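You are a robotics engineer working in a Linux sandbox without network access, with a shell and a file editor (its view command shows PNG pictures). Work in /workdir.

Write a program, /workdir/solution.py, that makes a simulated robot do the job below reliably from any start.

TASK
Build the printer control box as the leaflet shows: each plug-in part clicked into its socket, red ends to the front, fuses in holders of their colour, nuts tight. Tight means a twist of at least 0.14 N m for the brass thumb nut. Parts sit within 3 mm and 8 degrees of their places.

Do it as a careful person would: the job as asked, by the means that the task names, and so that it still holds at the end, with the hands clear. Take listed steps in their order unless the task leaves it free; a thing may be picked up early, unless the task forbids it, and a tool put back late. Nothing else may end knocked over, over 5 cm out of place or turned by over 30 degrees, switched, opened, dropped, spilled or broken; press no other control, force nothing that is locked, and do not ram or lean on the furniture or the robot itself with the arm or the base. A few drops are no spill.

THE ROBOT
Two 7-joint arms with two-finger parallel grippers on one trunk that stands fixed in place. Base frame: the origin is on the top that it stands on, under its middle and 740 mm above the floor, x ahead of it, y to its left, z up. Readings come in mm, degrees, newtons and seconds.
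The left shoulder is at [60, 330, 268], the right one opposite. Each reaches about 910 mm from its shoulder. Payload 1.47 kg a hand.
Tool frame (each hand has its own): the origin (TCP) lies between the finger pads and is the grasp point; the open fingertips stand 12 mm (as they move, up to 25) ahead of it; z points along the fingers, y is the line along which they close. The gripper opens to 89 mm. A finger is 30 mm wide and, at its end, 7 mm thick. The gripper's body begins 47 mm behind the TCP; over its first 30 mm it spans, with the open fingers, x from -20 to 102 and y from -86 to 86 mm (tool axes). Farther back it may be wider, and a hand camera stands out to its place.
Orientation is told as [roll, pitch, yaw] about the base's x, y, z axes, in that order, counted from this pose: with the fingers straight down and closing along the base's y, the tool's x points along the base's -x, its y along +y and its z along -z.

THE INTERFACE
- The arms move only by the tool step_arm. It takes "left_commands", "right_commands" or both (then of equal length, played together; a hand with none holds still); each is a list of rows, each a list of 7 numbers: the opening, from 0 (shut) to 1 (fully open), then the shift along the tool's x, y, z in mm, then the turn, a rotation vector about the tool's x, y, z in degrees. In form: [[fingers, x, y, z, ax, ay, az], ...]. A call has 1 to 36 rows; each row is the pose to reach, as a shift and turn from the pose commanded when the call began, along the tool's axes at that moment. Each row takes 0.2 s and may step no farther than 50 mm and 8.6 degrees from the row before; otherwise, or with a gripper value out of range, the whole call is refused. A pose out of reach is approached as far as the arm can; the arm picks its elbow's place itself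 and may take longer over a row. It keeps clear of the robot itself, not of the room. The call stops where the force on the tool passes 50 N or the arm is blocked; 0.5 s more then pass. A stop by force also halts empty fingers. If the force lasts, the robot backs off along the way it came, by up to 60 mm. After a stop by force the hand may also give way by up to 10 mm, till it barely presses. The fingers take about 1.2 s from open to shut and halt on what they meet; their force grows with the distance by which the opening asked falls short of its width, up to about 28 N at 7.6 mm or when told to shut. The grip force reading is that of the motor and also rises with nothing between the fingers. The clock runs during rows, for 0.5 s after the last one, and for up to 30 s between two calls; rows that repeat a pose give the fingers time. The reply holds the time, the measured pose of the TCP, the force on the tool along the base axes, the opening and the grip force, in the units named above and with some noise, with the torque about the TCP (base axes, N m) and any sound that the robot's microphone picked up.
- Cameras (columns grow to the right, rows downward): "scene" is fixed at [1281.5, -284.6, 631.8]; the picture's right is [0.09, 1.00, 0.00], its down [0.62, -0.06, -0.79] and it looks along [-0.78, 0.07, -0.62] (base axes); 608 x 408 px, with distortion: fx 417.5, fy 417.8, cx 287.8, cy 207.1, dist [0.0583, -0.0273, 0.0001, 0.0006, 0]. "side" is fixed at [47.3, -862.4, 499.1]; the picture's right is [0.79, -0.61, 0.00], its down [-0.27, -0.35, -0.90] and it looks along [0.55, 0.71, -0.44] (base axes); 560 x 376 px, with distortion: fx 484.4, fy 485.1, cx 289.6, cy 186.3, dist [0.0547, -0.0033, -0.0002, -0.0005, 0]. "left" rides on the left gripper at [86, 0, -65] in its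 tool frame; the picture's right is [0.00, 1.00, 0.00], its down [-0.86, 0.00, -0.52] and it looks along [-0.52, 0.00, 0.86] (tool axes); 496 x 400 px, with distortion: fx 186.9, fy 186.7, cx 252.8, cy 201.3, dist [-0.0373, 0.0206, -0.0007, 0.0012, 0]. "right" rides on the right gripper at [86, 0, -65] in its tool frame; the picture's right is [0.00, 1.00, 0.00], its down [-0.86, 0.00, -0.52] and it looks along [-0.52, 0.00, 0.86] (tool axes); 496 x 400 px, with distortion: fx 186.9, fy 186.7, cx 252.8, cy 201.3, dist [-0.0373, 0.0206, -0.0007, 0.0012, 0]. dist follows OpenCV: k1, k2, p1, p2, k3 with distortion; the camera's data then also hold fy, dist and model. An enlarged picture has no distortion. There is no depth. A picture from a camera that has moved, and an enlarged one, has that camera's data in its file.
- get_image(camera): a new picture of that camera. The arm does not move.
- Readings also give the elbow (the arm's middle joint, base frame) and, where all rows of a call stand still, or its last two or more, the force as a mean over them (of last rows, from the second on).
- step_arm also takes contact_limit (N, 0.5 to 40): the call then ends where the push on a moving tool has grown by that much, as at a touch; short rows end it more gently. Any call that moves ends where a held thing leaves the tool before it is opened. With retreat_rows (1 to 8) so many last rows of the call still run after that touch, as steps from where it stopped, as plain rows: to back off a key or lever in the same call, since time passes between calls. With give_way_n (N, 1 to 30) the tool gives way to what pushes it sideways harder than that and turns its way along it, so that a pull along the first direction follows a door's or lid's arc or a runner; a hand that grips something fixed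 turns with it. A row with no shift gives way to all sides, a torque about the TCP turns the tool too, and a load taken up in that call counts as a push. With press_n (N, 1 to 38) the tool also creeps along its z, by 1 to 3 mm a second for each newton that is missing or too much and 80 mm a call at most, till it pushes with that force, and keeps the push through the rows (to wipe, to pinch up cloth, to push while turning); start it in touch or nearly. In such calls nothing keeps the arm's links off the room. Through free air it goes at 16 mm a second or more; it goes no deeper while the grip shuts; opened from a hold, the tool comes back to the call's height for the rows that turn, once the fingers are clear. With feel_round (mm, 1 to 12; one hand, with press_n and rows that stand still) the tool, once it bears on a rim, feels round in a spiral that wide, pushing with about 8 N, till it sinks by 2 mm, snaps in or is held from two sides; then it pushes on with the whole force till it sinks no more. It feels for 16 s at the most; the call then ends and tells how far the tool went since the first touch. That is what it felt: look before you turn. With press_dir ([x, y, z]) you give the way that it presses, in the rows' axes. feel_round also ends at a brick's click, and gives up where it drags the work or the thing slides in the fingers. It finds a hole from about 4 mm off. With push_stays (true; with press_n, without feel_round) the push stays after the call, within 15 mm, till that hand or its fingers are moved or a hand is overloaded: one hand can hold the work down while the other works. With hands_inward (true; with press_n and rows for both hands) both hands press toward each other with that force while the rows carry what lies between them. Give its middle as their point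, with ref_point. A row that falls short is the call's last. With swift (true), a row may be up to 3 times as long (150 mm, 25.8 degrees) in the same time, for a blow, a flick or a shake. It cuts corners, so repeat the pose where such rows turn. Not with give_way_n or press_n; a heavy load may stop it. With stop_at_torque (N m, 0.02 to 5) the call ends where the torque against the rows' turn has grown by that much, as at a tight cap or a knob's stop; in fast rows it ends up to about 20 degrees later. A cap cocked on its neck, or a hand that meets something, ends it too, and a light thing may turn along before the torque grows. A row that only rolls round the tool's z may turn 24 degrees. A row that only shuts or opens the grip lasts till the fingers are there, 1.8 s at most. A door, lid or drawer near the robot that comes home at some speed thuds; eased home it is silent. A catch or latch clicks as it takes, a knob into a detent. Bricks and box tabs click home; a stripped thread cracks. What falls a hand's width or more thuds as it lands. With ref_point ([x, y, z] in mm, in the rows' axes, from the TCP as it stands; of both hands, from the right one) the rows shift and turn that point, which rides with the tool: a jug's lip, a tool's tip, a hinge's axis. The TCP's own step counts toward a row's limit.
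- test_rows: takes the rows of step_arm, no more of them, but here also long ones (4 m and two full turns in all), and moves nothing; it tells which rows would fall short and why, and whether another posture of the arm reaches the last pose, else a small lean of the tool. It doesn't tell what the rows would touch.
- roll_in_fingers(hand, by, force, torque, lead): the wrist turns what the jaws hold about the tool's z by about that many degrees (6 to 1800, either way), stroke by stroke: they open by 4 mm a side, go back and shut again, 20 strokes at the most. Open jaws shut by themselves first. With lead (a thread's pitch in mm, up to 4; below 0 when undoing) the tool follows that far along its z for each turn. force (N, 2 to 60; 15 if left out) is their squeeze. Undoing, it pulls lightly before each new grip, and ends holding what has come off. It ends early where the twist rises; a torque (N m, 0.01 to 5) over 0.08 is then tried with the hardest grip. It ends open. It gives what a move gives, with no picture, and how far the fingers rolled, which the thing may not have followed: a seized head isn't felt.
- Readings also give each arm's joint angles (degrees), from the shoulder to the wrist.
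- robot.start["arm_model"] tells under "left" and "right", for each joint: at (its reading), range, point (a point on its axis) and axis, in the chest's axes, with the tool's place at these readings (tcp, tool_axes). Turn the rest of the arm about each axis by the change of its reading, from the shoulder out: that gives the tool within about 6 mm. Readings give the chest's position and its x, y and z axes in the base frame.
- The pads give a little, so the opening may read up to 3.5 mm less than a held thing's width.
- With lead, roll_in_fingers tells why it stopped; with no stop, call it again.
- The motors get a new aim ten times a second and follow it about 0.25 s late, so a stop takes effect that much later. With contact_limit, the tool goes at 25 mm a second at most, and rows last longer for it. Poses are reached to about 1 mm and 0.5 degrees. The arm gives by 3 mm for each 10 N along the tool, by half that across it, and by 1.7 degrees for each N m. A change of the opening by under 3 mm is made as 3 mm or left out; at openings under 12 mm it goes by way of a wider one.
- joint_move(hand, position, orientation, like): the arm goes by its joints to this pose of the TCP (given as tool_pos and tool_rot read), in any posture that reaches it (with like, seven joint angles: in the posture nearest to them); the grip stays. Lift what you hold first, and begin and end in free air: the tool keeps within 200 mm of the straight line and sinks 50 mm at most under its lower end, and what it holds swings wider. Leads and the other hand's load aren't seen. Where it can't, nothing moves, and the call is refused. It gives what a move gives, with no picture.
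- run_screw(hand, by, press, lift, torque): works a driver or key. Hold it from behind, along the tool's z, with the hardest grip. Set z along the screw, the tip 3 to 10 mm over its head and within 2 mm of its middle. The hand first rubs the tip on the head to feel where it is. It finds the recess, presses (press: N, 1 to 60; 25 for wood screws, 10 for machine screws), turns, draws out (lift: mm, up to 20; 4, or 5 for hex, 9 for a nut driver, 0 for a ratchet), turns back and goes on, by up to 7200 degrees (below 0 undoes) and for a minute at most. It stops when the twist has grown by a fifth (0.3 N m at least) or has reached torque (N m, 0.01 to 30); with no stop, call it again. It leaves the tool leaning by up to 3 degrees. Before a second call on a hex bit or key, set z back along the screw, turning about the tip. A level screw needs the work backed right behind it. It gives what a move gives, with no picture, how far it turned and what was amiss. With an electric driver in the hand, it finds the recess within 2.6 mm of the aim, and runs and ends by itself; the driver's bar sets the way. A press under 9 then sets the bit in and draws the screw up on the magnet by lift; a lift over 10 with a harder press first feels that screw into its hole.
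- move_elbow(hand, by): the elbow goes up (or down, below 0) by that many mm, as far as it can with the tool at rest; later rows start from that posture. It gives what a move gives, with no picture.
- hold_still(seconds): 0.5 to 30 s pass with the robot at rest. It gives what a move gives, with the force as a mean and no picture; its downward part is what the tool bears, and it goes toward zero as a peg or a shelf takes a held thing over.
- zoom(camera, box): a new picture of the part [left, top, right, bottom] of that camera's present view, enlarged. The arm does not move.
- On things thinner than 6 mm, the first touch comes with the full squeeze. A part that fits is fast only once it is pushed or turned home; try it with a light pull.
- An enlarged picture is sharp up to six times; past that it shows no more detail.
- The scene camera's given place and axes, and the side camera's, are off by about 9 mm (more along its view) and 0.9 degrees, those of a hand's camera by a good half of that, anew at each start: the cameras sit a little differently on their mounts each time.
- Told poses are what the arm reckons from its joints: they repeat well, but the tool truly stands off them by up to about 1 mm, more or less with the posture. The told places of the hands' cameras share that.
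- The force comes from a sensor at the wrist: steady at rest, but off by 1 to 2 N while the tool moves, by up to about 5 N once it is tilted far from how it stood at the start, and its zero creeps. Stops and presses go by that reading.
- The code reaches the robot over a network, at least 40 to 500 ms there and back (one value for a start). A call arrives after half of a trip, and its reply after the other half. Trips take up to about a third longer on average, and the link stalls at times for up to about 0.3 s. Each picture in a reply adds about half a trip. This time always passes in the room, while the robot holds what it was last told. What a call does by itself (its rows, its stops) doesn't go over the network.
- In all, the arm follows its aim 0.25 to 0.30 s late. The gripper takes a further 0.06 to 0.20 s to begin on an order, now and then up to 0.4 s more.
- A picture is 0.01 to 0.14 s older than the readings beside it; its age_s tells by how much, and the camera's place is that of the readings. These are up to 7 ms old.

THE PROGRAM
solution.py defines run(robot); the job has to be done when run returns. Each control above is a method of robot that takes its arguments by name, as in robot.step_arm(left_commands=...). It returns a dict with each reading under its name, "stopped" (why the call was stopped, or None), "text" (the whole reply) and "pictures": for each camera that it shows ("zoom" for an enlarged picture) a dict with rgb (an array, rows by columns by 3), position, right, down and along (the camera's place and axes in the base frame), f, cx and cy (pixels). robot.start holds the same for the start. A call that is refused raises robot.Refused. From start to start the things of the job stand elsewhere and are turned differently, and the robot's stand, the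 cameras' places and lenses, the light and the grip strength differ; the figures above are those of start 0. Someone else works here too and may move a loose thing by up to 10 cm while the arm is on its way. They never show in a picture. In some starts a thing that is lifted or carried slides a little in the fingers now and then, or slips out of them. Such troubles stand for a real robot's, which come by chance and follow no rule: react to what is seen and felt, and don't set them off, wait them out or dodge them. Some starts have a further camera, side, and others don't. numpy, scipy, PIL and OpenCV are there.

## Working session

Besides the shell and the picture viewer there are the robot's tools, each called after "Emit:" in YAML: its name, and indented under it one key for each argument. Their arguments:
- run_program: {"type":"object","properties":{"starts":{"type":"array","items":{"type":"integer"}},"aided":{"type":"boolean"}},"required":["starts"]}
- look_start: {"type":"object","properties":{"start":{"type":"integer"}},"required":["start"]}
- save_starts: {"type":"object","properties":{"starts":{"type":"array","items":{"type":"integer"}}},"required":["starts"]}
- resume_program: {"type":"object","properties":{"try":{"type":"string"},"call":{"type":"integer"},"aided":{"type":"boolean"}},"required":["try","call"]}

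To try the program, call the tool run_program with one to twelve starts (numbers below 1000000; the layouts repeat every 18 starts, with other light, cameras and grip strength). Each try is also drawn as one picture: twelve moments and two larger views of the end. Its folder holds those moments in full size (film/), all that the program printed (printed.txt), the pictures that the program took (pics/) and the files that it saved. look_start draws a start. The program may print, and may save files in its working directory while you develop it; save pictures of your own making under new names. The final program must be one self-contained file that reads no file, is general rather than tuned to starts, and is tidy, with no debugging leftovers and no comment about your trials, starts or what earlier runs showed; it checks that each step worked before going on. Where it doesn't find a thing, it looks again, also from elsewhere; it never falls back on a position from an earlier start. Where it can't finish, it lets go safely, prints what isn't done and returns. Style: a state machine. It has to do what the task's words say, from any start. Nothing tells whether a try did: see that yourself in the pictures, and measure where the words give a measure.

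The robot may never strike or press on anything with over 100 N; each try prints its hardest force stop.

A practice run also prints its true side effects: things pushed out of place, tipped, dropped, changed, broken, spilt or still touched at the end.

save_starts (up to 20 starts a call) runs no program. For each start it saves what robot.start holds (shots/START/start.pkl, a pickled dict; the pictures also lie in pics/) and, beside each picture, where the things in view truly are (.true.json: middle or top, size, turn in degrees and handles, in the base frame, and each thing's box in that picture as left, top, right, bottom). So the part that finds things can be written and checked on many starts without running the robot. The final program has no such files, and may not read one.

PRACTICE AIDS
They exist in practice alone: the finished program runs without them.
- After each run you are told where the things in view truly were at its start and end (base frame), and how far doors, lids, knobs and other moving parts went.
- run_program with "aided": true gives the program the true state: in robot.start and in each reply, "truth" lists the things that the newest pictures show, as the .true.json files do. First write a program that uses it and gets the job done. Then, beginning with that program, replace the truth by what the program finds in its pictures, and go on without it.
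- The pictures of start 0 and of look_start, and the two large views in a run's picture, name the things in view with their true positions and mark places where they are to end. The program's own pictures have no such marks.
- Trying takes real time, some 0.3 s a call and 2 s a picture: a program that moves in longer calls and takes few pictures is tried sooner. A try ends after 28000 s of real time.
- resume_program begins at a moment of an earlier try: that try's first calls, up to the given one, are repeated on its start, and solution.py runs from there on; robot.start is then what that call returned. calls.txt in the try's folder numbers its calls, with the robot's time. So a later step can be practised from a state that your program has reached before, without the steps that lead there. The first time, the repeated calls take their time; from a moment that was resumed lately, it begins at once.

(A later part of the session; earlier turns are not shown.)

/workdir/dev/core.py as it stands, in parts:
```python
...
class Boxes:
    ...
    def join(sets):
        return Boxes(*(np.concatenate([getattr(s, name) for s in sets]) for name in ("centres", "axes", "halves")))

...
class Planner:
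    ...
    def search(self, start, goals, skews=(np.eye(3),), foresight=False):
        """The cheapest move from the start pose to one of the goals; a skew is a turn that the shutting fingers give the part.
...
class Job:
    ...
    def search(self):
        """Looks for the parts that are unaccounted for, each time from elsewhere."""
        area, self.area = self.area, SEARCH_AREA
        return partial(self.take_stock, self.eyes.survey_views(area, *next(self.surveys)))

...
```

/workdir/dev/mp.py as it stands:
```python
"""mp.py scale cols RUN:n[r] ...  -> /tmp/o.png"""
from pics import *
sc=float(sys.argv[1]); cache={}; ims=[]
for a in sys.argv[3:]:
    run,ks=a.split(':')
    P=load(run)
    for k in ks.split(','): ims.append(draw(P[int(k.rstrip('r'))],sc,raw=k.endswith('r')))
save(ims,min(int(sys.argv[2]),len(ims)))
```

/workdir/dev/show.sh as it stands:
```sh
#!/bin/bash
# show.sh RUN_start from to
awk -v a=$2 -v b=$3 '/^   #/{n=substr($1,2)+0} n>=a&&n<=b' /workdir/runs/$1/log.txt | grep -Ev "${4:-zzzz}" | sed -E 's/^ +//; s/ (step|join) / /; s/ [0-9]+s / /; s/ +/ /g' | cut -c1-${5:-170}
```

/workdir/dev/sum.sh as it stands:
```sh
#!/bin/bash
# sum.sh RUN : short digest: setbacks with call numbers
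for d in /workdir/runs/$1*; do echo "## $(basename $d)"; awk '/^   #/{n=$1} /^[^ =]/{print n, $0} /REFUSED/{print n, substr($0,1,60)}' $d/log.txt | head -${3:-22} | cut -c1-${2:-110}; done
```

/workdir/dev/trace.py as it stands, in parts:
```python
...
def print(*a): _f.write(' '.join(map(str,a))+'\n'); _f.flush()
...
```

```bash
cd /workdir; cp -r src /tmp/src_028; dev/sum.sh 028 130 30
```

```text
## 028_start216
#141 driver 2: the part is not seen under the hand
#323    REFUSED joint_move was refused: it found no way there; no
#372 driver 5: the part is not where it was seen
#720 terminal 2: the arm did not get there: stopped (right hand): the held thing left the tool; the commanded pose is now the meas
#750    REFUSED joint_move was refused: it found no way there; no
#814    REFUSED joint_move was refused: it found no way there; no
#1183 The control box is built.
#1183 END 2141.1 cpu 141.48268388 MB 348
## 028_start217
#250    REFUSED joint_move was refused: it found no way there; no
#405    REFUSED joint_move was refused: it found no way there; no
#741    REFUSED joint_move was refused: it found no way there; no
#1186 The control box is built.
#1186 END 2060.0 cpu 197.70668328 MB 359
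## 028_start220
#134    REFUSED joint_move was refused: it found no way there; no
#136    REFUSED joint_move was refused: it found no way there; no
#188    REFUSED joint_move was refused: it found no way there; no
#248    REFUSED joint_move was refused: it found no way there; no
#327    REFUSED joint_move was refused: it found no way there; no
#613    REFUSED joint_move was refused: it found no way there; no
#699    REFUSED joint_move was refused: it found no way there; no
#1055 The control box is built.
#1055 END 1995.7 cpu 114.263925572 MB 353
## 028_start221
#1144 The control box is built.
#1144 END 2296.8 cpu 136.712279934 MB 347
## 028_start225
#113    REFUSED joint_move was refused: it found no way there; no
#404    REFUSED joint_move was refused: it found no way there; no
#737    REFUSED joint_move was refused: it found no way there; no
#951    REFUSED joint_move was refused: it found no way there; no
#1135 The control box is built.
#1135 END 2067.2 cpu 137.232850959 MB 357
## 028_start229
#367    REFUSED joint_move was refused: it found no way there; no
#447 driver 5: the arm could not rise: stopped in row 1 (left hand): the held thing left the tool; the commanded pose is now the m
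#1197 The control box is built.
#1197 END 2198.5 cpu 145.464215542 MB 354
## 028_start231
#206    REFUSED joint_move was refused: it found no way there; no
#473    REFUSED joint_move was refused: it found no way there; no
#520 terminal 1: the part is not seen under the hand
#529 terminal 1: the part is not where it was seen
#764 yellow fuse: the part has slipped out of the fingers
#1124 The control box is built.
#1124 END 2036.3 cpu 127.871372549 MB 350
## 028_start232
#461    REFUSED joint_move was refused: it found no way there; no
#1117 The control box is built.
#1117 END 2239.9 cpu 128.889071731 MB 349
## 028_start234
#367    REFUSED joint_move was refused: it found no way there; no
#482    REFUSED joint_move was refused: it found no way there; no
#700    REFUSED joint_move was refused: it found no way there; no
#1083 The control box is built.
#1083 END 2036.2 cpu 144.324974048 MB 359
## 028_start238
#189    REFUSED joint_move was refused: it found no way there; no
#249    REFUSED joint_move was refused: it found no way there; no
#328    REFUSED joint_move was refused: it found no way there; no
#612    REFUSED joint_move was refused: it found no way there; no
#693    REFUSED joint_move was refused: it found no way there; no
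#750 yellow fuse: the part has slipped out of the fingers
#1145 The control box is built.
#1145 END 2222.6 cpu 130.598470363 MB 361
## 028_start241
#196 driver 2: the arm did not get there: stopped (right hand): the held thing left the tool; the commanded pose is now the measur
#382    REFUSED joint_move was refused: it found no way there; no
#464    REFUSED joint_move was refused: it found no way there; no
#1302 The control box is built.
#1302 END 2358.4 cpu 187.891013434 MB 359
## 028_start251
#333 driver 4: the arm did not get there: stopped (left hand): the held thing left the tool; the commanded pose is now the measure
#367 driver 4: the part is not where it was seen
#470    REFUSED joint_move was refused: it found no way there; no
#517    REFUSED joint_move was refused: it found no way there; no
#517    REFUSED joint_move was refused: it found no way there; no
#518    REFUSED joint_move was refused: it found no way there; no
#519    REFUSED joint_move was refused: it found no way there; no
#520    REFUSED joint_move was refused: it found no way there; no
#520    REFUSED joint_move was refused: it found no way there; no
#520    REFUSED joint_move was refused: it found no way there; no
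#521 wifi: joint_move was refused: it found no way there; nothing moved
#527    REFUSED joint_move was refused: it found no way there; no
#527    REFUSED joint_move was refused: it found no way there; no
#528    REFUSED joint_move was refused: it found no way there; no
#529    REFUSED joint_move was refused: it found no way there; no
#530 wifi: joint_move was refused: it found no way there; nothing moved
#949 red fuse: the fingers shut on nothing
#992 red fuse: the fingers shut on nothing
#1052    REFUSED joint_move was refused: it found no way there; no
#1146 grommet 1: the part is not on its seat
#1177 grommet 1: the part is not on its seat
#1208 grommet 1: the part is not on its seat
#1325 lid: the part is not on its seat
#1381 lid: the part does not find its way in
#1388 lid: the part met something above the board
#1436 lid: the part is not on its seat
#1588    REFUSED joint_move was refused: it found no way there; no
#1589    REFUSED joint_move was refused: it found no way there; no
#1590    REFUSED joint_move was refused: it found no way there; no
#1591    REFUSED joint_move was refused: it found no way there; no
```

```bash
cd /workdir && tail -3 runs/028_start251/log.txt | cut -c1-200; grep -E "stopped" runs/028_start251/log.txt | grep -v "torque asked" | sed -E 's/ +/ /g' | cut -c1-330;  dev/show.sh 028_start251 1290 1440 'pic |set_opening|swing_to|go_to_any|reach/' 140 | grep -v "^#.*grip/approach" | head -100
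```

```text
   #1653 3003s _run_code/finish step  (147.1 140.9 220.7) F(2.1 0.6 -0.8) w12.1 
Not done: guard.
END 3002.7 cpu 234.520361721 MB 354
 #333 560s travel/swing_to join (127.5 22.6 103.9) F(0.6 0.0 0.6) w0.0 stopped (left hand): the held thing left the tool; the commanded pose is now the measured one
driver 4: the arm did not get there: stopped (left hand): the held thing left the tool; the commanded pose is now the measured one
 #949 1551s grip/set_opening step (114.7 -48.5 29.5) F(0.2 -0.2 1.2) w0.0 stopped in row 1 (left hand): the held thing left the tool; the commanded pose is now the measured one
 #1395 2280s set_down/approach step c2.5 (-1.9 0.2 86.3) F(0.3 0.3 0.5) w19.2 stopped in row 2 (left hand): the held thing left the tool; the commanded pose is now the measured one
 #1623 2955s carry/travel step (187.1 51.4 57.8) F(0.0 0.5 -0.1) w46.8 stopped in row 3 (left hand): the force on the tool passed its limit at 78 N (the readings are from after the stop); the commanded pose is now the measured one
guard: the arm could not come down: stopped in row 3 (left hand): the force on the tool passed its limit at 78 N (the readings are from after the stop); the commanded pose is now the measured one
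 #1634 2970s carry/travel step (64.9 132.2 64.4) F(1.7 0.2 -0.7) w46.8 stopped in row 3 (left hand): the force on the tool passed its limit at 89 N (the readings are from after the stop); the commanded pose is now the measured one
guard: the arm could not come down: stopped in row 3 (left hand): the force on the tool passed its limit at 89 N (the readings are from after the stop); the commanded pose is now the measured one
 #1637 2974s carry/travel step (44.9 133.2 65.0) F(2.7 0.2 -0.2) w46.8 stopped in row 1 (left hand): the force on the tool passed its limit at 95 N (the readings are from after the stop); the commanded pose is now the measured one
guard: the arm could not come down: stopped in row 1 (left hand): the force on the tool passed its limit at 95 N (the readings are from after the stop); the commanded pose is now the measured one
 #1641 2979s carry/travel step (164.8 133.6 64.5) F(2.0 0.4 0.0) w46.8 stopped in row 2 (left hand): the force on the tool passed its limit at 83 N (the readings are from after the stop); the commanded pose is now the measured one
guard: the arm could not come down: stopped in row 2 (left hand): the force on the tool passed its limit at 83 N (the readings are from after the stop); the commanded pose is now the measured one
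 #1644 2982s carry/travel step (144.8 133.5 64.1) F(1.5 0.8 -1.2) w46.8 stopped in row 1 (left hand): the force on the tool passed its limit at 91 N (the readings are from after the stop); the commanded pose is now the measured one
guard: the arm could not come down: stopped in row 1 (left hand): the force on the tool passed its limit at 91 N (the readings are from after the stop); the commanded pose is now the measured one
 #1647 2986s travel/swing_to join (146.2 136.1 234.2) F(2.0 0.5 -0.9) w7.1 heard: thud | stopped (left hand): the held thing left the tool; the commanded pose is now the measured one
guard: the arm did not get there: stopped (left hand): the held thing left the tool; the commanded pose is now the measured one
#1291 carry/travel (290.7 102.9 143.7) F(0.2 0.5 -0.4) w46.8 
#1293 carry/travel (-3.1 -0.9 119.0) F(0.1 0.1 -0.3) w46.8 
study_hold 0.67 d(tool)(0.0 -0.0 0.0)(0.0 -0.0 0.0) w46.8 err(-0.2 -0.2 -0.4) tt0
refind_host 0.58 d(-0.1 0.3 0.0)(0.0 0.0 -0.2) (-0.8 -0.7 0.0) t0 y-0 err(0.1 0.1 -49.7) tt0
#1296 insert/approach c3.5 (-3.4 -1.0 113.2) F(0.4 0.4 -0.4) w46.8 
#1297 insert/approach c3.5 (-2.8 -0.3 108.3) F(0.6 0.6 -0.5) w46.8 
#1298 insert/approach c3.5 (-3.1 -0.5 103.7) F(0.4 0.4 -0.4) w46.8 
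#1299 insert/approach c3.5 (-3.0 -0.6 80.5) F(-0.1 0.6 0.5) w46.8 TOUCH8
#1300 insert/press p2.7 (-2.5 -1.1 80.1) F(-0.1 0.6 3.5) w46.8 
#1301 push/press g1.5 p5.7 (-2.9 -1.0 80.0) F(-0.4 0.4 4.2) w46.8 
#1302 push/bear p1 (-3.7 -0.6 80.4) F(0.1 0.4 0.1) w46.8 
#1303 insert/press p3.7 (-2.8 -1.3 79.5) F(-0.6 1.0 4.3) w46.8 
#1304 push/press g1.5 p5.7 (-2.8 -0.8 79.4) F(-0.1 -0.1 5.2) w46.8 
#1305 push/bear p1 (-3.8 -0.5 80.0) F(-0.5 -0.1 -0.7) w46.8 
insert False calls 11 off(0.4 0.2 3.5)
#1306 _run_code/insert (-3.8 -0.5 93.7) F(0.3 0.4 -0.9) w46.8 
study_hold 0.66 d(tool)(-0.1 -0.1 -0.0)(0.0 -0.1 -0.0) w46.8 err(-0.6 0.2 -0.4) tt1
refind_host 0.51 d(-0.1 0.2 0.0)(0.0 0.0 -0.0) (-0.9 -0.5 0.0) t0 y-0 err(-0.2 -0.7 -23.7) tt1
#1309 insert/approach c3.5 (-3.5 -0.1 112.2) F(0.4 0.1 -0.4) w46.8 
#1310 insert/approach c3.5 (-3.0 -0.3 108.4) F(0.7 0.0 -0.4) w46.8 
#1311 insert/approach c3.5 (-3.0 -0.4 104.0) F(0.3 0.7 -0.4) w46.8 
#1312 insert/approach c3.5 (-3.1 -0.5 80.0) F(-0.1 0.2 0.2) w46.8 TOUCH8
#1313 insert/press p2.1 (-2.6 -0.3 79.7) F(1.1 1.3 1.5) w46.8 
#1314 push/press g1.5 p5.1 (-2.6 -0.2 79.6) F(0.7 0.5 2.1) w46.8 
#1315 push/bear p1 (-3.8 0.3 79.7) F(-0.7 0.6 -0.1) w46.8 
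#1316 insert/press p3.1 (-2.9 -0.4 78.9) F(0.1 0.0 3.5) w46.8 
insert True calls 9 off(-0.5 -0.1 2.3)
#1317 push/press g1.5 p5.1 (-3.0 -0.3 78.7) F(-0.2 -0.1 4.5) w46.8 
#1318 push/bear p1 (-3.7 -0.3 79.4) F(0.0 0.7 0.1) w46.8 
#1320 seat/rise (-3.9 0.3 111.4) F(0.4 0.5 0.1) w56.7 
refind True 0.76 d(-0.2 -0.3 2.0)(-0.6 -0.4 0.6) (-1.1 -0.8 18.0) t1 y1 err(-0.4 0.2 -0.8) tt2
inspect 0.98 (-1.3 -1.8 18.0) t2 y-180 err(-0.4 -0.2 -0.8) tt2
lid: the part is not on its seat
== lid call 1326 t 2157 cpu 209
inspect 0.99 (-1.3 -1.6 18.2) t2 y0 err(-0.4 0.1 -0.5) tt2
plan w47 open57 2/0 c0.8 -> lid
refind True 0.95 d(0.1 -0.5 -0.0)(0.0 -0.1 -0.1) (-1.2 -2.0 18.2) t2 y-0 err(-0.3 -0.4 -0.6) tt2
#1338 grip/lift (-1.1 -0.3 81.9) F(0.4 0.6 -0.4) w46.8 
#1339 lift/rise (-1.0 0.0 114.7) F(0.5 0.2 -0.7) w46.8 
study_hold 0.68 d(tool)(0.4 0.1 0.1)(0.0 -0.1 -0.1) w46.8 err(-0.1 -0.4 0.6) tt2
#1341 carry/travel (-0.8 -0.2 141.4) F(0.6 1.1 -0.5) w46.8 
#1343 carry/travel (-0.7 -0.2 117.0) F(0.3 0.4 -0.3) w46.8 
study_hold 0.70 d(tool)(-0.1 0.0 0.1)(-0.0 -0.1 -0.0) w46.8 err(-0.1 -0.3 -0.4) tt0
refind_host 0.38 d(0.1 0.2 0.0)(0.0 -0.0 0.1) (-0.8 -0.3 0.0) t0 y-0 err(-0.1 -0.5 -49.7) tt0
#1346 insert/approach c3.5 (-0.8 0.1 110.5) F(0.2 0.5 -0.4) w46.8 
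#1347 insert/approach c3.5 (-0.9 -0.2 106.3) F(0.7 0.3 -0.2) w46.8 
#1348 insert/approach c3.5 (-0.3 -0.4 101.5) F(0.1 0.4 -0.3) w46.8 
#1349 insert/approach c3.5 (-1.0 -0.5 78.2) F(0.0 0.7 1.1) w46.8 TOUCH8
#1350 insert/press p2.7 (-0.3 -0.0 77.9) F(0.1 0.8 1.6) w46.8 
#1351 push/press g1.5 p5.7 (-1.0 0.0 77.9) F(-0.2 0.2 4.6) w46.8 
#1352 push/bear p1 (-1.5 0.3 78.6) F(0.0 0.4 -0.6) w46.8 
#1353 insert/press p3.7 (-0.8 -0.1 77.5) F(-0.3 -0.2 4.0) w46.8 
#1354 push/press g1.5 p5.7 (-1.3 -0.3 77.0) F(0.5 -0.3 5.4) w46.8 
#1355 push/bear p1 (-1.3 -0.1 77.6) F(-2.5 0.5 0.2) w46.8 
insert False calls 11 off(-0.1 0.7 3.2)
#1356 _run_code/insert (-1.4 0.4 90.7) F(-2.4 0.0 -1.2) w46.8 
study_hold 0.71 d(tool)(0.1 -0.1 0.0)(-0.0 0.5 -0.0) w46.8 err(-0.0 -0.3 -0.2) tt1
refind_host 0.59 d(0.2 -0.4 -0.0)(0.0 -0.0 0.0) (-0.6 -0.7 0.0) t0 y-0 err(1.1 -1.0 -23.7) tt1
#1359 insert/approach c3.5 (-1.5 -0.8 111.1) F(0.3 0.2 -0.5) w46.8 
#1360 insert/approach c3.5 (-0.5 -0.6 106.0) F(0.3 0.2 -0.4) w46.8 
#1361 insert/approach c3.5 (-0.7 -0.5 101.4) F(0.4 0.6 -0.2) w46.8 
#1362 insert/approach c3.5 (-0.8 -0.4 79.6) F(0.6 0.6 -0.4) w46.8 TOUCH8
#1363 insert/press p1.8 (-0.4 -1.2 78.9) F(0.1 0.7 0.9) w46.8 
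#1364 push/press g1.5 p4.8 (-0.9 -1.0 77.7) F(0.7 0.6 3.2) w46.8 
#1365 push/bear p1 (-1.7 -0.9 77.9) F(-2.4 0.4 0.8) w46.8 
#1366 push/press g1.5 p4.8 (-1.7 -1.2 77.5) F(-2.0 -0.2 3.1) w46.8 
#1367 push/bear p1 (-1.9 -1.0 77.9) F(-2.9 1.1 2.3) w46.8 
insert False calls 10 off(0.2 1.4 3.5)
#1368 _run_code/insert (-1.8 -0.7 92.1) F(-0.8 0.3 -0.2) w46.8 
study_hold 0.72 d(tool)(0.1 -0.1 0.0)(0.0 0.4 0.0) w46.8 err(0.3 -0.2 0.0) tt1
refind_host 0.55 d(0.1 -0.3 -0.0)(0.0 -0.0 0.0) (-0.5 -1.0 0.0) t0 y0 err(1.4 -0.3 -24.7) tt1
#1371 insert/approach c3.5 (-1.2 -0.8 111.2) F(0.7 0.7 -0.8) w46.8 
#1372 insert/approach c3.5 (-0.2 -0.7 106.1) F(0.4 0.3 0.0) w46.8 
#1373 insert/approach c3.5 (-0.3 -0.9 101.8) F(0.4 0.5 -0.2) w46.8 
#1374 insert/approach c3.5 (-0.7 -1.9 78.1) F(0.2 0.6 0.7) w46.8 TOUCH8
#1375 insert/press p2.8 (-0.4 -1.0 77.9) F(-0.6 0.9 3.1) w46.8 
#1376 push/press g1.5 p5.8 (-0.6 -0.8 78.2) F(-1.0 0.3 4.8) w46.8 
#1377 push/bear p1 (-1.4 -0.5 78.7) F(-2.6 0.3 0.9) w46.8 
#1378 insert/press p3.8 (-0.8 -1.0 77.5) F(-0.6 0.5 3.7) w46.8 
#1379 push/press g1.5 p5.8 (-1.2 -0.9 77.1) F(-0.3 -0.4 4.6) w46.8 
#1380 push/bear p1 (-1.8 -0.8 78.0) F(-2.2 0.5 1.3) w46.8 
insert False calls 11 off(-0.5 1.3 3.6)
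#1381 _run_code/insert (-2.0 -0.1 92.1) F(-2.9 -0.5 -0.3) w46.8 
study_hold 0.73 d(tool)(0.2 -0.0 0.0)(0.0 0.7 0.0) w46.8 err(-0.0 -0.3 -0.0) tt1
lid: the part does not find its way in
#1383 put_back/rise (-2.9 -0.8 112.4) F(0.4 0.2 -0.6) w46.8 
#1384 carry/travel (-2.2 -1.0 137.5) F(0.2 0.6 -0.5) w46.8 
#1386 carry/travel (-1.7 -0.3 102.0) F(-0.2 0.5 -0.6) w46.8 
study_hold 0.70 d(tool)(-0.0 -0.1 0.0)(0.0 -0.0 -0.0) w46.8 err(-0.3 -0.0 -0.5) tt2
#1388 set_down/approach c2.5 (-1.9 -0.0 101.5) F(0.3 0.3 0.0) w46.8 TOUCH2
lid: the part met something above the board
#1389 put_back/rise (-1.4 -0.2 121.3) F(0.3 0.6 -0.7) w46.8 
#1390 carry/travel (-1.6 -0.2 145.8) F(0.1 0.6 -0.5) w46.8 
#1392 carry/travel (-1.6 0.1 101.8) F(0.2 0.2 -0.3) w46.8 
study_hold 0.63 d(tool)(-0.1 0.1 5.9)(-0.0 -0.0 0.0) w46.8 err(0.0 -0.8 -0.1) tt2
#1394 set_down/approach c2.5 (-1.5 -0.2 85.4) F(0.5 0.2 0.0) w46.8 
#1395 set_down/approach c2.5 (-1.9 0.2 86.3) F(0.3 0.3 0.5) w19.2 stopped in row 2 (left hand): the held thing left the tool; the commanded 
#1397 set_down/rise (-0.8 0.4 118.5) F(-0.1 0.5 0.3) w28.8 
inspect 1.03 (-1.8 -1.2 18.2) t2 y-0 err(-0.1 -0.7 0.4) tt2
plan w47 open57 23/25 c5.4 -> lid
```

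```bash
cd /workdir && dev/show.sh 028_start251 1582 1650 'set_opening|swing_to|go_to_any|REFUSED' 125 | sed -E 's/stopped in.*//' | head -70
```

```text
pic 394 close_views
pic 395 close_views
inspect 1.07 (343.8 -155.7 -5.3) t12 y147
plan w47 open57 44/50 c11.0 -> (-167.9 -97.9 0.0) t0 y-171
guard: joint_move was refused: it found no way there; nothing moved
== guard call 1592 t 2905 cpu 228
pic 396 close_views
pic 397 close_views
inspect 1.02 (343.7 -155.8 -5.3) t12 y147
plan w47 open57 65/55 c14.9 -> (-167.9 -97.9 0.0) t0 y9
pic 398 refind
refind True 1.11 d(0.0 0.1 0.1)(-0.0 0.1 0.1) (343.6 -155.9 -5.2) t12 y147
#1601 grip/approach c3.5 (332.6 -180.9 32.0) F(2.1 0.8 -1.3) w56.7 
#1602 grip/approach c3.5 (332.1 -180.0 21.5) F(2.0 0.9 -1.4) w56.7 
#1603 grip/approach c3.5 (331.0 -179.4 17.2) F(2.1 0.6 -1.3) w56.7 
#1605 grip/lift (331.3 -180.1 23.0) F(2.2 0.9 -1.4) w46.8 
#1606 lift/rise (332.8 -184.1 55.3) F(5.5 4.5 -4.5) w46.8 
pic 399 study_hold
study_hold 0.54 d(tool)(-1.5 0.2 0.4)(-0.0 -9.4 0.0) w46.8
guard: the pose is out of reach
#1608 put_back/rise (334.8 -184.6 75.0) F(4.6 3.2 -3.9) w47.1 
#1609 carry/travel (295.7 -202.3 165.1) F(2.2 1.1 -1.5) w47.1 
#1611 carry/travel (195.0 67.7 51.5) F(0.9 0.7 0.7) w47.1 
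pic 400 study_hold
study_hold 0.24 d(tool)(-5.1 0.0 0.7)(-0.0 -12.3 0.0) w47.1
#1613 set_down/approach c2.5 (195.8 69.0 42.2) F(1.7 1.7 3.1) w47.1 TOUCH5
guard: the part met something above the board
#1614 put_back/rise (194.0 70.5 61.5) F(0.4 0.8 0.5) w47.1 
#1615 carry/travel (194.4 71.0 151.2) F(0.2 0.9 0.5) w47.1 
#1617 carry/travel (200.1 123.7 51.0) F(2.0 0.4 1.4) w47.1 
pic 401 study_hold
study_hold 0.52 d(tool)(0.3 -0.1 0.3)(-0.1 -3.7 0.1) w47.1
#1619 set_down/approach c2.5 (200.1 123.7 51.5) F(1.8 1.3 4.7) w47.1 TOUCH2
guard: the part met something above the board
#1620 put_back/rise (200.4 126.1 71.4) F(0.8 0.7 -0.1) w47.1 
#1621 carry/travel (201.7 127.5 161.0) F(1.3 0.5 -0.3) w47.1 
#1623 carry/travel (187.1 51.4 57.8) F(0.0 0.5 -0.1) w46.8 
guard: the arm could not come down: 
#1624 put_back/rise (186.0 52.2 78.1) F(0.7 0.8 0.4) w46.8 
#1625 carry/travel (185.8 52.3 169.1) F(0.3 0.6 0.3) w46.8 
#1627 carry/travel (174.1 29.6 53.3) F(2.1 3.7 27.0) w46.8 
pic 402 study_hold
study_hold 0.54 d(tool)(-1.4 -0.0 0.2)(0.0 -3.6 -0.0) w46.8
#1629 set_down/approach c2.5 (173.8 29.9 53.1) F(-0.2 -1.8 6.0) w46.8 TOUCH2
guard: the part met something above the board
#1630 put_back/rise (172.7 30.3 73.3) F(0.8 0.8 0.4) w46.8 
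guard: the pose is out of reach
#1631 put_back/rise (171.5 31.1 93.4) F(0.5 0.7 0.1) w46.8 
#1632 carry/travel (171.3 31.4 143.0) F(0.1 0.6 0.5) w46.8 
#1634 carry/travel (64.9 132.2 64.4) F(1.7 0.2 -0.7) w46.8 
guard: the arm could not come down: 
#1635 put_back/rise (65.5 135.5 84.2) F(1.3 0.6 -0.5) w46.8 
#1637 carry/travel (44.9 133.2 65.0) F(2.7 0.2 -0.2) w46.8 
guard: the arm could not come down: 
#1638 put_back/rise (45.0 134.9 83.1) F(1.6 0.5 -0.5) w46.8 
#1639 carry/travel (45.1 134.6 108.3) F(1.7 0.3 -0.8) w46.8 
#1641 carry/travel (164.8 133.6 64.5) F(2.0 0.4 0.0) w46.8 
guard: the arm could not come down: 
#1642 put_back/rise (165.7 135.5 84.3) F(1.6 0.3 -0.8) w46.8 
#1644 carry/travel (144.8 133.5 64.1) F(1.5 0.8 -1.2) w46.8 
guard: the arm could not come down: 
#1645 put_back/rise (145.3 135.4 83.9) F(1.7 0.4 -1.0) w46.8 
#1646 carry/travel (146.6 134.8 233.1) F(2.0 0.3 -0.8) w45.3 
guard: the arm did not get there: stopped (left hand): the held thing left the tool; the commanded pose is now the measured o
#1648 put_back/rise (146.2 137.7 254.5) F(1.7 0.3 -1.0) w0.0 
#1649 _run_code/finish c3 (145.9 138.2 112.7) F(2.0 0.3 -0.7) w0.0 
#1650 _run_code/finish c3 (145.6 137.6 64.2) F(1.4 0.4 0.4) w0.0 TOUCH14
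```

```bash
cd /workdir && dev/show.sh 028_start251 1405 1480 'set_opening|swing_to|go_to_any|reach/|grip/|carry|study' 125 | head -60; dev/show.sh 028_start251 1318 1326 'zzz' 60 | grep pic; grep -n -A9 "def lid_solids" src/d_models.py | cut -c1-170
```

```text
#1411 lift/rise (-1.4 -1.3 118.6) F(0.7 0.2 -1.3) w46.8 
pic 357 refind_host
refind_host 0.82 d(-0.0 0.7 0.0)(0.0 -0.0 0.0) (-0.5 -0.2 0.0) t0 y0 err(-0.6 0.8 -49.7) tt0
#1418 insert/approach c3.5 (-0.8 -3.0 114.8) F(0.9 0.3 -1.1) w46.8 
#1419 insert/approach c3.5 (-0.5 -2.7 109.9) F(1.0 0.2 -0.8) w46.8 
#1420 insert/approach c3.5 (-0.6 -2.5 104.8) F(1.1 0.3 -1.0) w46.8 
#1421 insert/approach c3.5 (-0.9 -3.0 82.4) F(1.1 0.4 -1.3) w46.8 TOUCH8
#1422 insert/press p1.9 (-0.0 -3.5 80.9) F(0.2 0.1 2.2) w46.8 
#1423 push/press g1.5 p4.9 (-0.2 -3.5 80.7) F(0.0 -0.4 4.2) w46.8 
#1424 push/bear p1 (-0.4 -2.6 81.3) F(0.8 0.3 -0.9) w46.8 
#1425 insert/press p2.9 (-0.6 -3.3 80.7) F(0.2 0.6 3.0) w46.8 
#1426 push/press g1.5 p4.9 (-0.8 -3.3 80.7) F(-0.3 0.0 4.9) w46.8 
#1427 push/bear p1 (-0.8 -2.7 80.4) F(0.4 0.5 -0.8) w46.8 
insert True calls 11 off(1.2 -0.3 1.9)
#1428 push/press g1.5 p4.9 (-0.7 -2.6 80.2) F(2.1 -0.3 2.9) w46.8 
#1429 push/bear p1 (-0.8 -2.7 80.3) F(1.0 0.1 0.2) w46.8 
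#1431 seat/rise (-1.4 -2.4 112.6) F(1.4 0.1 -0.7) w56.7 
pic 358 refind
refind True 0.87 d(-0.2 -0.2 1.9)(-1.1 -0.1 -0.1) (-0.7 -0.5 18.0) t1 y-0 err(-0.0 -0.2 0.2) tt2
pic 359 close_views
pic 360 close_views
inspect 0.98 (-0.6 -1.0 18.0) t2 y180 err(0.1 -0.4 0.3) tt2
lid: the part is not on its seat
== lid call 1437 t 2351 cpu 218
pic 361 close_views
pic 362 close_views
inspect 1.01 (-1.1 -1.3 18.1) t2 y-0 err(-0.4 -0.7 0.3) tt2
plan w47 open57 23/25 c5.4 -> lid
pic 363 refind
refind True 1.00 d(0.3 0.1 -0.0)(-0.0 0.1 -0.0) (-0.8 -1.1 18.0) t2 y-0 err(-0.1 -0.6 0.3) tt2
#1450 lift/rise (-0.3 -1.8 118.5) F(0.7 0.2 -1.3) w46.8 
pic 366 refind_host
refind_host 0.86 d(-0.0 -0.9 -0.0)(-0.0 0.0 -0.1) (-0.5 -1.2 0.0) t0 y-0 err(0.2 -1.4 -49.7) tt0
#1457 insert/approach c3.5 (-0.2 -4.9 114.7) F(1.0 0.2 -1.0) w46.8 
#1458 insert/approach c3.5 (-0.8 -4.7 110.3) F(0.9 0.3 -0.8) w46.8 
#1459 insert/approach c3.5 (-1.1 -4.7 105.8) F(1.0 0.3 -1.1) w46.8 
#1460 insert/approach c3.5 (-0.6 -4.5 103.2) F(0.9 0.3 -1.0) w46.8 TOUCH2
#1461 insert/press p1.7 (-1.1 -4.7 87.1) F(0.9 0.3 -1.1) w46.8 
#1462 push/press g1.5 p4.7 (-1.6 -4.5 82.2) F(1.8 -0.6 2.9) w46.8 
#1463 push/bear p1 (-1.5 -3.9 82.2) F(-0.5 0.3 0.1) w46.8 
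#1464 push/press g1.5 p4.7 (-1.6 -3.6 81.7) F(0.7 -1.0 3.9) w46.8 
#1465 push/bear p1 (-1.6 -3.8 81.9) F(0.5 0.1 0.5) w46.8 
insert False calls 10 off(2.2 -1.1 2.8)
#1466 _run_code/insert (-1.6 -3.9 95.3) F(0.9 -0.1 -1.1) w46.8 
pic 368 refind_host
refind_host 0.82 d(-0.0 0.9 0.0)(0.0 0.0 0.1) (-0.5 -0.3 0.0) t0 y-0 err(1.3 0.3 -23.7) tt1
#1469 insert/approach c3.5 (-1.0 -3.8 114.5) F(0.8 0.3 -1.3) w46.8 
#1470 insert/approach c3.5 (-0.5 -3.5 110.2) F(1.2 0.1 -1.0) w46.8 
#1471 insert/approach c3.5 (-0.7 -3.5 104.6) F(1.2 0.0 -0.9) w46.8 
#1472 insert/approach c3.5 (-0.4 -3.3 82.7) F(1.6 0.4 -1.0) w46.8 TOUCH8
#1473 insert/press p1.9 (-0.4 -4.4 81.9) F(0.2 0.6 2.1) w46.8 
#1474 push/press g1.5 p4.9 (-0.5 -4.2 81.5) F(-0.4 -0.2 4.2) w46.8 
#1475 push/bear p1 (-0.5 -4.2 82.2) F(0.9 0.1 -0.8) w46.8 
#1476 insert/press p2.9 (-0.5 -4.0 80.8) F(0.8 -0.2 1.0) w46.8 
insert True calls 9 off(0.9 0.0 2.2)
#1477 push/press g1.5 p4.9 (-0.8 -4.1 80.6) F(0.5 0.0 4.0) w46.8 
#1478 push/bear p1 (-0.7 -3.6 80.8) F(1.2 0.2 -0.7) w46.8 
#1480 seat/rise (-1.4 -3.8 113.3) F(1.0 -0.2 -0.1) w56.7 
pic 369 refind
refind True 0.86 d(-0.1 -0.1 1.8)(-0.7 -0.2 0.1) (-0.7 -0.4 17.8) t1 y0 err(-0.0 -0.4 0.0) tt2
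pic 336 refind
pic 337 close_views
pic 338 close_views
80:def lid_solids():
81-    skirts = [block("grey", 173, sorted((52 * sign, 55 * sign)), (0, 30)) for sign in SIGNS]
82-    holes = [rod("hole", stud, 3.5, (32, 33.05)) for stud in STUDS] + [rod("hole", (0, 0), 17.5, (32, 33.05), sides=24)]
83-    return [block("grey", 180, 110, (30, 33))] + skirts + holes + collar("grey", (0, 0), (40.6, 40.6), 3.1, (33, 43), 1.2)
84-
85-
86-def mainboard_solids():
87-    zs = (PCB_TOP, PCB_TOP + 6)
88-    solids = [block("green", 136, 92, (0, PCB_TOP)), block("metal", 36, (-9, 3), (PCB_TOP, 5))]
89-    solids += [block("metal", (x - 1, x + 1), (-9, 3), (5, 21.6)) for x in np.linspace(-17, 17, 9)]
```

```bash
cd /workdir && dev/show.sh 028_start251 1125 1250 'set_opening|swing_to|go_to_any|reach/|grip/|carry|study|lift|insert/approach' 125 | head -64; dev/py mp.py 1.0 3 028_start251:337r,338r,359r,360r,361r,399
```

```text
insert True calls 5 off(0.4 0.3 3.2)
#1128 push/press g1.5 p6 (-89.2 -10.8 66.8) F(-0.3 -0.2 4.5) w12.1 
#1129 push/bear p20.9 (-88.5 -11.0 66.4) F(-0.1 -0.1 23.0) w12.1 
#1130 push/bear p1.13 (-89.3 -10.7 66.5) F(0.4 -0.6 2.8) w12.1 
#1132 seat/rise (-88.6 -10.9 97.5) F(0.4 -0.1 0.2) w22.0 
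#1134 push_home/approach c3.5 (-89.1 -13.0 82.4) F(0.3 -0.1 0.5) w0.0 
#1135 push_home/approach c3.5 (-88.6 -12.7 75.7) F(0.2 -0.4 0.3) w0.0 
#1136 push_home/approach c3.5 (-88.9 -12.5 73.4) F(0.4 -0.3 0.4) w0.0 TOUCH4
#1137 push/press g1.5 p6.3 (-89.0 -12.5 73.1) F(-0.6 -0.3 6.3) w0.0 
#1138 push/bear p28.2 (-88.4 -12.4 72.9) F(0.6 -0.5 30.6) w0.0 
#1139 push/bear p1.3 (-89.1 -12.5 73.2) F(-0.9 -0.1 2.7) w0.0 
#1140 push_home/rise (-89.0 -12.9 104.4) F(0.5 -0.3 0.3) w0.0 
pic 302 refind
refind True 0.90 d(0.3 -0.2 2.7)(0.7 0.3 -0.4) (-89.2 -12.5 26.7) t1 y180 err(0.1 -0.5 0.3) tt2
pic 303 close_views
pic 304 close_views
inspect 0.78 (-89.4 -12.7 26.6) t2 y0 err(-0.1 -0.5 0.2) tt2
grommet 1: the part is not on its seat
== grommet 1 call 1147 t 1855 cpu 201
pic 305 close_views
pic 306 close_views
inspect 0.73 (-89.3 -12.8 26.9) t2 y-0 err(0.1 -0.5 0.5) tt2
plan w12 open22 2/0 c4.8 -> grommet 1
pic 307 refind
refind True 0.95 d(0.2 0.1 0.0)(0.0 0.0 0.2) (-89.1 -12.7 26.9) t2 y0 err(0.2 -0.5 0.5) tt2
#1159 push/press g1.5 p6.4 (-89.2 -18.9 71.4) F(-0.5 -0.1 6.5) w12.1 
#1160 push/bear p21.1 (-88.5 -19.1 71.4) F(0.1 0.5 22.9) w12.1 
#1161 push/bear p1.3 (-89.4 -18.8 71.4) F(-0.5 -0.2 2.8) w12.1 
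#1163 seat/rise (-89.3 -19.2 103.1) F(0.2 -0.3 0.2) w21.7 
#1165 push_home/approach c3.5 (-88.3 -13.2 81.2) F(0.2 -0.3 0.3) w0.0 
#1166 push_home/approach c3.5 (-89.2 -12.7 76.3) F(0.2 0.0 0.3) w0.0 
#1167 push_home/approach c3.5 (-89.6 -12.9 73.5) F(0.3 0.1 1.0) w0.0 TOUCH4
#1168 push/press g1.5 p6 (-89.8 -12.9 73.3) F(-2.1 0.8 6.9) w0.0 
#1169 push/bear p28.1 (-89.0 -12.8 73.1) F(1.5 -0.8 28.5) w0.0 
#1170 push/bear p1.12 (-89.9 -12.8 73.3) F(-1.0 0.0 2.7) w0.0 
#1171 push_home/rise (-90.1 -12.3 103.9) F(0.4 -0.1 0.4) w0.0 
pic 308 refind
refind True 0.89 d(-0.2 -0.1 2.0)(0.1 -1.1 -0.0) (-89.1 -12.7 26.0) t1 y0 err(0.1 -0.9 -0.4) tt2
pic 309 close_views
pic 310 close_views
inspect 0.79 (-89.7 -12.8 26.8) t2 y-180 err(-0.3 -0.6 0.4) tt2
grommet 1: the part is not on its seat
== grommet 1 call 1178 t 1906 cpu 202
pic 311 close_views
pic 312 close_views
inspect 0.72 (-89.6 -12.3 26.8) t2 y-180 err(-0.2 -0.1 0.4) tt2
plan w12 open22 2/0 c4.9 -> grommet 1
pic 313 refind
refind True 1.02 d(-0.1 0.0 -0.0)(-0.0 -0.0 0.2) (-89.4 -12.3 26.8) t2 y-180 err(-0.1 -0.1 0.4) tt2
#1190 push/press g1.5 p6.6 (-89.6 -18.9 71.1) F(-1.1 0.0 6.3) w12.1 
#1191 push/bear p21.2 (-88.7 -19.0 71.1) F(-0.3 0.3 23.1) w12.1 
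#1192 push/bear p1.44 (-89.3 -18.8 71.5) F(-0.8 0.1 2.7) w12.1 
#1194 seat/rise (-89.7 -19.0 102.1) F(0.2 -0.2 0.3) w21.7 
#1196 push_home/approach c3.5 (-89.1 -12.5 81.7) F(0.3 0.2 0.0) w0.0 
#1197 push_home/approach c3.5 (-89.2 -12.5 75.2) F(0.2 0.0 0.4) w0.0 
#1198 push_home/approach c3.5 (-89.2 -12.7 73.4) F(0.3 0.0 0.5) w0.0 TOUCH5
#1199 push/press g1.5 p6.2 (-89.4 -12.6 73.2) F(0.0 -0.1 6.0) w0.0 
#1200 push/bear p28.1 (-88.7 -12.6 72.9) F(1.8 -0.3 28.5) w0.0 
#1201 push/bear p1.16 (-90.3 -12.6 73.4) F(-1.1 -0.6 2.7) w0.0 
#1202 push_home/rise (-89.6 -12.9 103.7) F(0.4 -0.2 -0.2) w0.0 
pic 314 refind
refind True 0.98 d(0.3 0.1 2.0)(0.1 0.2 0.3) (-89.2 -12.7 26.1) t0 y-179 err(0.1 -0.9 -0.4) tt2
pic 315 close_views
pic 316 close_views
```

View /tmp/o.png

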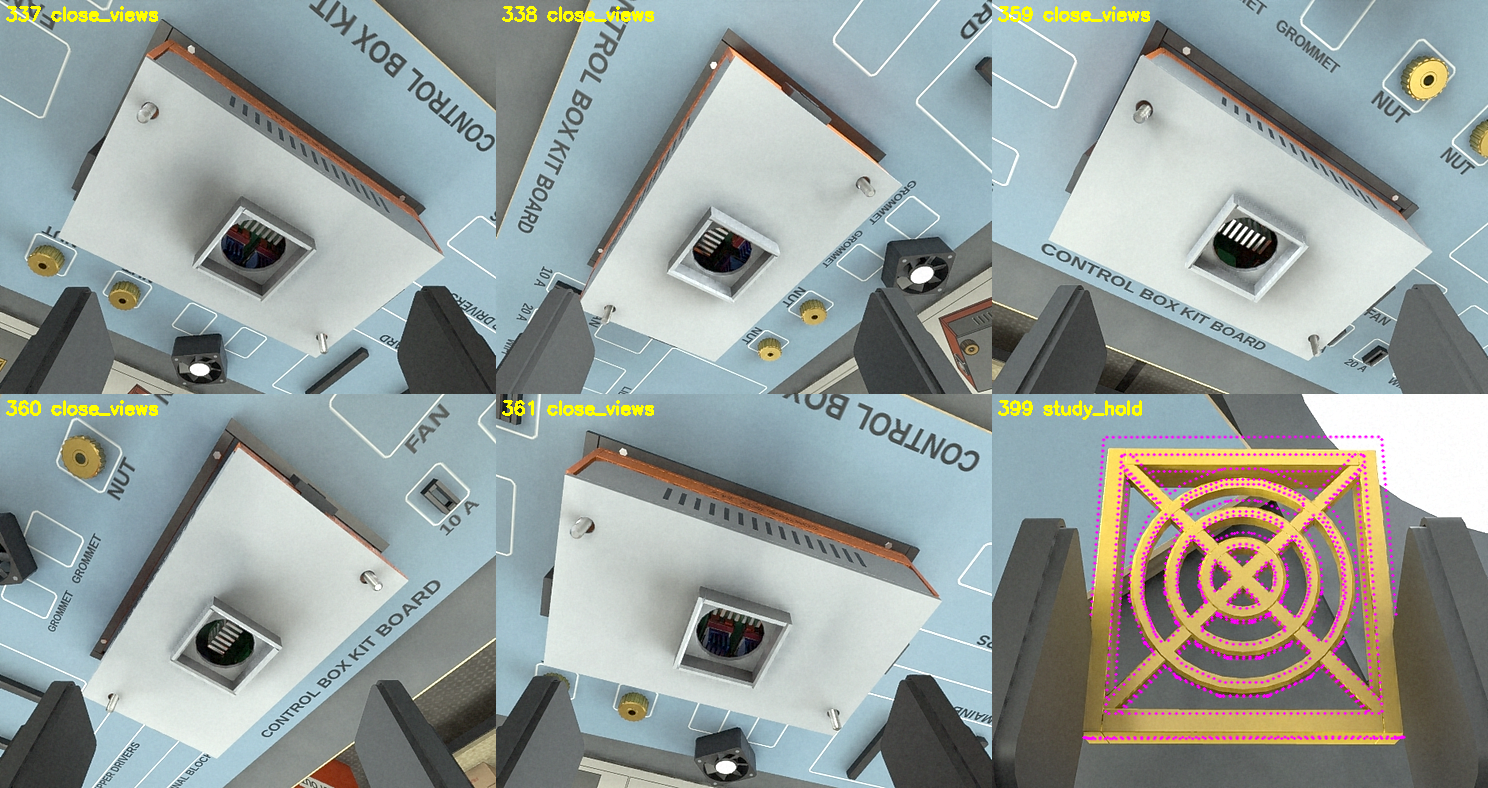

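```bash
cd /workdir && cat > dev/gr.py <<'EOF'
import glob,re,sys
for d in sorted(glob.glob('/workdir/runs/02[78]_*')):
    cur=None; out=[]
    for l in open(d+'/log.txt'):
        if l.startswith('== '):
            cur=l.split()[1]==sys.argv[1]; on=False
            if cur: out.append('|')
        if not cur: continue
        m=re.search(r'insert (True|False) calls \d+ off\((.*)\)',l)
        if m: out.append('off '+m[2].split()[2]); on=True
        m=re.search(r'push/bear step p(\S+) \(\S+ \S+ (\S+)\) F\(\S+ \S+ (\S+)\)',l)
        if m and on: out.append(f'{float(m[3]):.0f}N:{m[2]}'+'*'*('heard' in l))
        m=re.search(r'refind (True|False) .*\) \(\S+ \S+ (\S+)\) t',l)
        if m and on: out.append('seen '+m[2])
    print(d[-3:],' '.join(out)[:230])
EOF
python3 dev/gr.py grommet; grep -n -A7 "def grommet_solids" src/d_models.py | cut -c1-170
```

```text
198 
200 | off 0.4 24N:52.7 3N:52.8 32N:70.2 3N:70.3 seen 24.3 | off 7.6 24N:52.6 2N:52.8 34N:70.2 1N:70.4 seen 24.4
201 | off 8.3 24N:52.9 0N:53.0 32N:70.3 2N:70.5 seen 24.4 | off -0.0 20N:53.4 4N:53.5 28N:70.3 3N:70.6 seen 23.9
202 
204 | off 10.7 23N:53.9 1N:54.0 33N:70.4 3N:70.6 seen 24.9 | off 4.6 22N:60.2 4N:60.3 28N:70.4 5N:70.4 seen 24.5
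205 | off 0.1 24N:52.8 1N:53.0 33N:70.0 2N:70.4 seen 24.2 | off 2.2 24N:52.2 3N:52.2 30N:70.1 3N:70.4 seen 23.9
206 | off 9.2 22N:52.7 2N:52.8 28N:70.3 4N:70.5 seen 24.1 | off 3.1 22N:52.7 2N:52.8 30N:70.1 2N:70.3 seen 24.0
208 | off 0.4 24N:51.7 1N:51.8 33N:70.3 1N:70.7 seen 23.6 | off 0.6 22N:63.4 3N:63.6 27N:70.3 4N:70.3 seen 24.7
209 | off 8.1 23N:63.7 0N:63.9 30N:70.0 2N:70.3 seen 24.8 | off -0.2 21N:51.8 2N:51.8 29N:70.2 3N:70.4 seen 24.1
210 | off 1.5 22N:54.9 3N:55.2 30N:70.0 4N:70.3 seen 24.0 | off 0.4 24N:52.4 1N:52.5 32N:70.0 2N:70.4 seen 24.2
212 | off 1.4 23N:56.8 0N:56.9 34N:70.5 1N:70.8 seen 25.3 | off 9.4 22N:52.2 3N:52.3 30N:70.0 3N:70.5 seen 23.2
215 | off 4.6 21N:64.1 2N:64.4 28N:70.1 3N:70.4 seen 24.7 | off -0.3 23N:59.2 2N:59.3 31N:70.2 2N:70.5 seen 25.0
216 | off -0.1 23N:52.0 0N:52.1 32N:70.4 1N:70.4 seen 25.0 | off 7.2 22N:53.1 2N:53.2 29N:70.3 4N:70.5 seen 25.0
217 | off 2.6 25N:59.4 1N:59.5 34N:69.9 1N:70.3 seen 24.6 | off 0.2 23N:52.5 3N:52.6 31N:70.3 5N:70.5 seen 24.9
220 | off -0.3 23N:52.8 0N:53.0 32N:69.8 1N:70.1 seen 24.7 | off 0.2 23N:52.8 4N:52.9 30N:70.0 4N:70.3 seen 24.6
221 | off 0.7 21N:53.4 2N:53.5 29N:70.5 4N:70.8 seen 24.4 | off 0.2 25N:52.6 1N:52.8 33N:70.2 2N:70.5 seen 24.8
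225 | off -0.3 24N:59.7 1N:59.7 30N:70.1 2N:70.3 seen 24.9 | off -0.3 22N:52.0 3N:52.1 28N:69.8 5N:70.3 seen 24.5
229 | off 3.8 22N:52.4 2N:52.5 29N:70.2 3N:70.8 seen 23.8 | off 0.6 23N:52.4 2N:52.6 31N:70.5 2N:70.7 seen 24.2
231 | off -0.1 23N:60.2 1N:60.3 31N:70.2 1N:70.6 seen 23.8 | off 0.2 23N:61.8 3N:62.0 30N:70.3 4N:70.6 seen 24.1
232 | off 0.0 24N:52.5 0N:52.6 32N:70.1 1N:70.6 seen 24.5 | off 8.3 20N:62.5 3N:62.6 30N:70.4 4N:70.6 seen 24.5
234 | off 0.1 24N:52.6 1N:52.6 33N:70.2 1N:70.6 seen 24.5 | off 0.5 22N:52.6 3N:52.7 30N:70.0 4N:70.2 seen 24.1
238 | off -0.1 23N:52.6 0N:52.7 32N:70.4 0N:70.7 seen 24.5 | off -0.3 22N:52.5 3N:52.6 29N:70.4 3N:70.5 seen 24.5
241 | off 1.4 24N:52.0 -0N:52.1 32N:70.3 2N:70.5 seen 24.2 | off 3.1 22N:51.5 2N:51.6 30N:70.2 3N:70.8 seen 23.9
251 | off 3.2 23N:66.4 3N:66.5 31N:72.9 3N:73.2 seen 26.7 | | | | off 3.4 24N:61.5 1N:61.6 33N:72.2 1N:72.7 seen 25.7
54:def grommet_solids():
55-    outline = [(1.85, 21.7), (6, 21.7), (6, 0), (3.2, 0), (1.85, 1.4)]
56-    flanges = [prism("black", 1, 23.6, [(sign * x, z) for x, z in outline]) for sign in SIGNS]
57-    eye = [rod("black", (0, 12.75), 5.65, 13.3, axis=0, sides=20), rod("black", (0, 12.75), 3.35, 13.5, axis=0)]
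58-    return flanges + eye + [block("black", 5, 15.4, (4.2, 21.7))]
59-
60-
61-def fan_solids():
```

```bash
cd /workdir && dev/py mp.py 0.8 3 028_start251:394r,396r,398r && cp /tmp/o.png /tmp/a.png && ls runs/028_start251/film/ && python3 - <<'EOF'
import cv2,glob,numpy as np
f=sorted(glob.glob('/workdir/runs/028_start251/film/*'))
a=cv2.imread('/tmp/a.png'); b=cv2.imread(f[0]); print(b.shape)
b=cv2.resize(b,None,fx=a.shape[1]/b.shape[1],fy=a.shape[1]/b.shape[1])[:520]
cv2.imwrite('/tmp/o.png',np.vstack([a,b]))
EOF
```

```text
00_0s.png
01_50s.png
02_169s.png
03_267s.png
04_413s.png
05_681s.png
06_1036s.png
07_1275s.png
08_1570s.png
09_1929s.png
10_2659s.png
11_3003s.png
(400, 640, 3)
```

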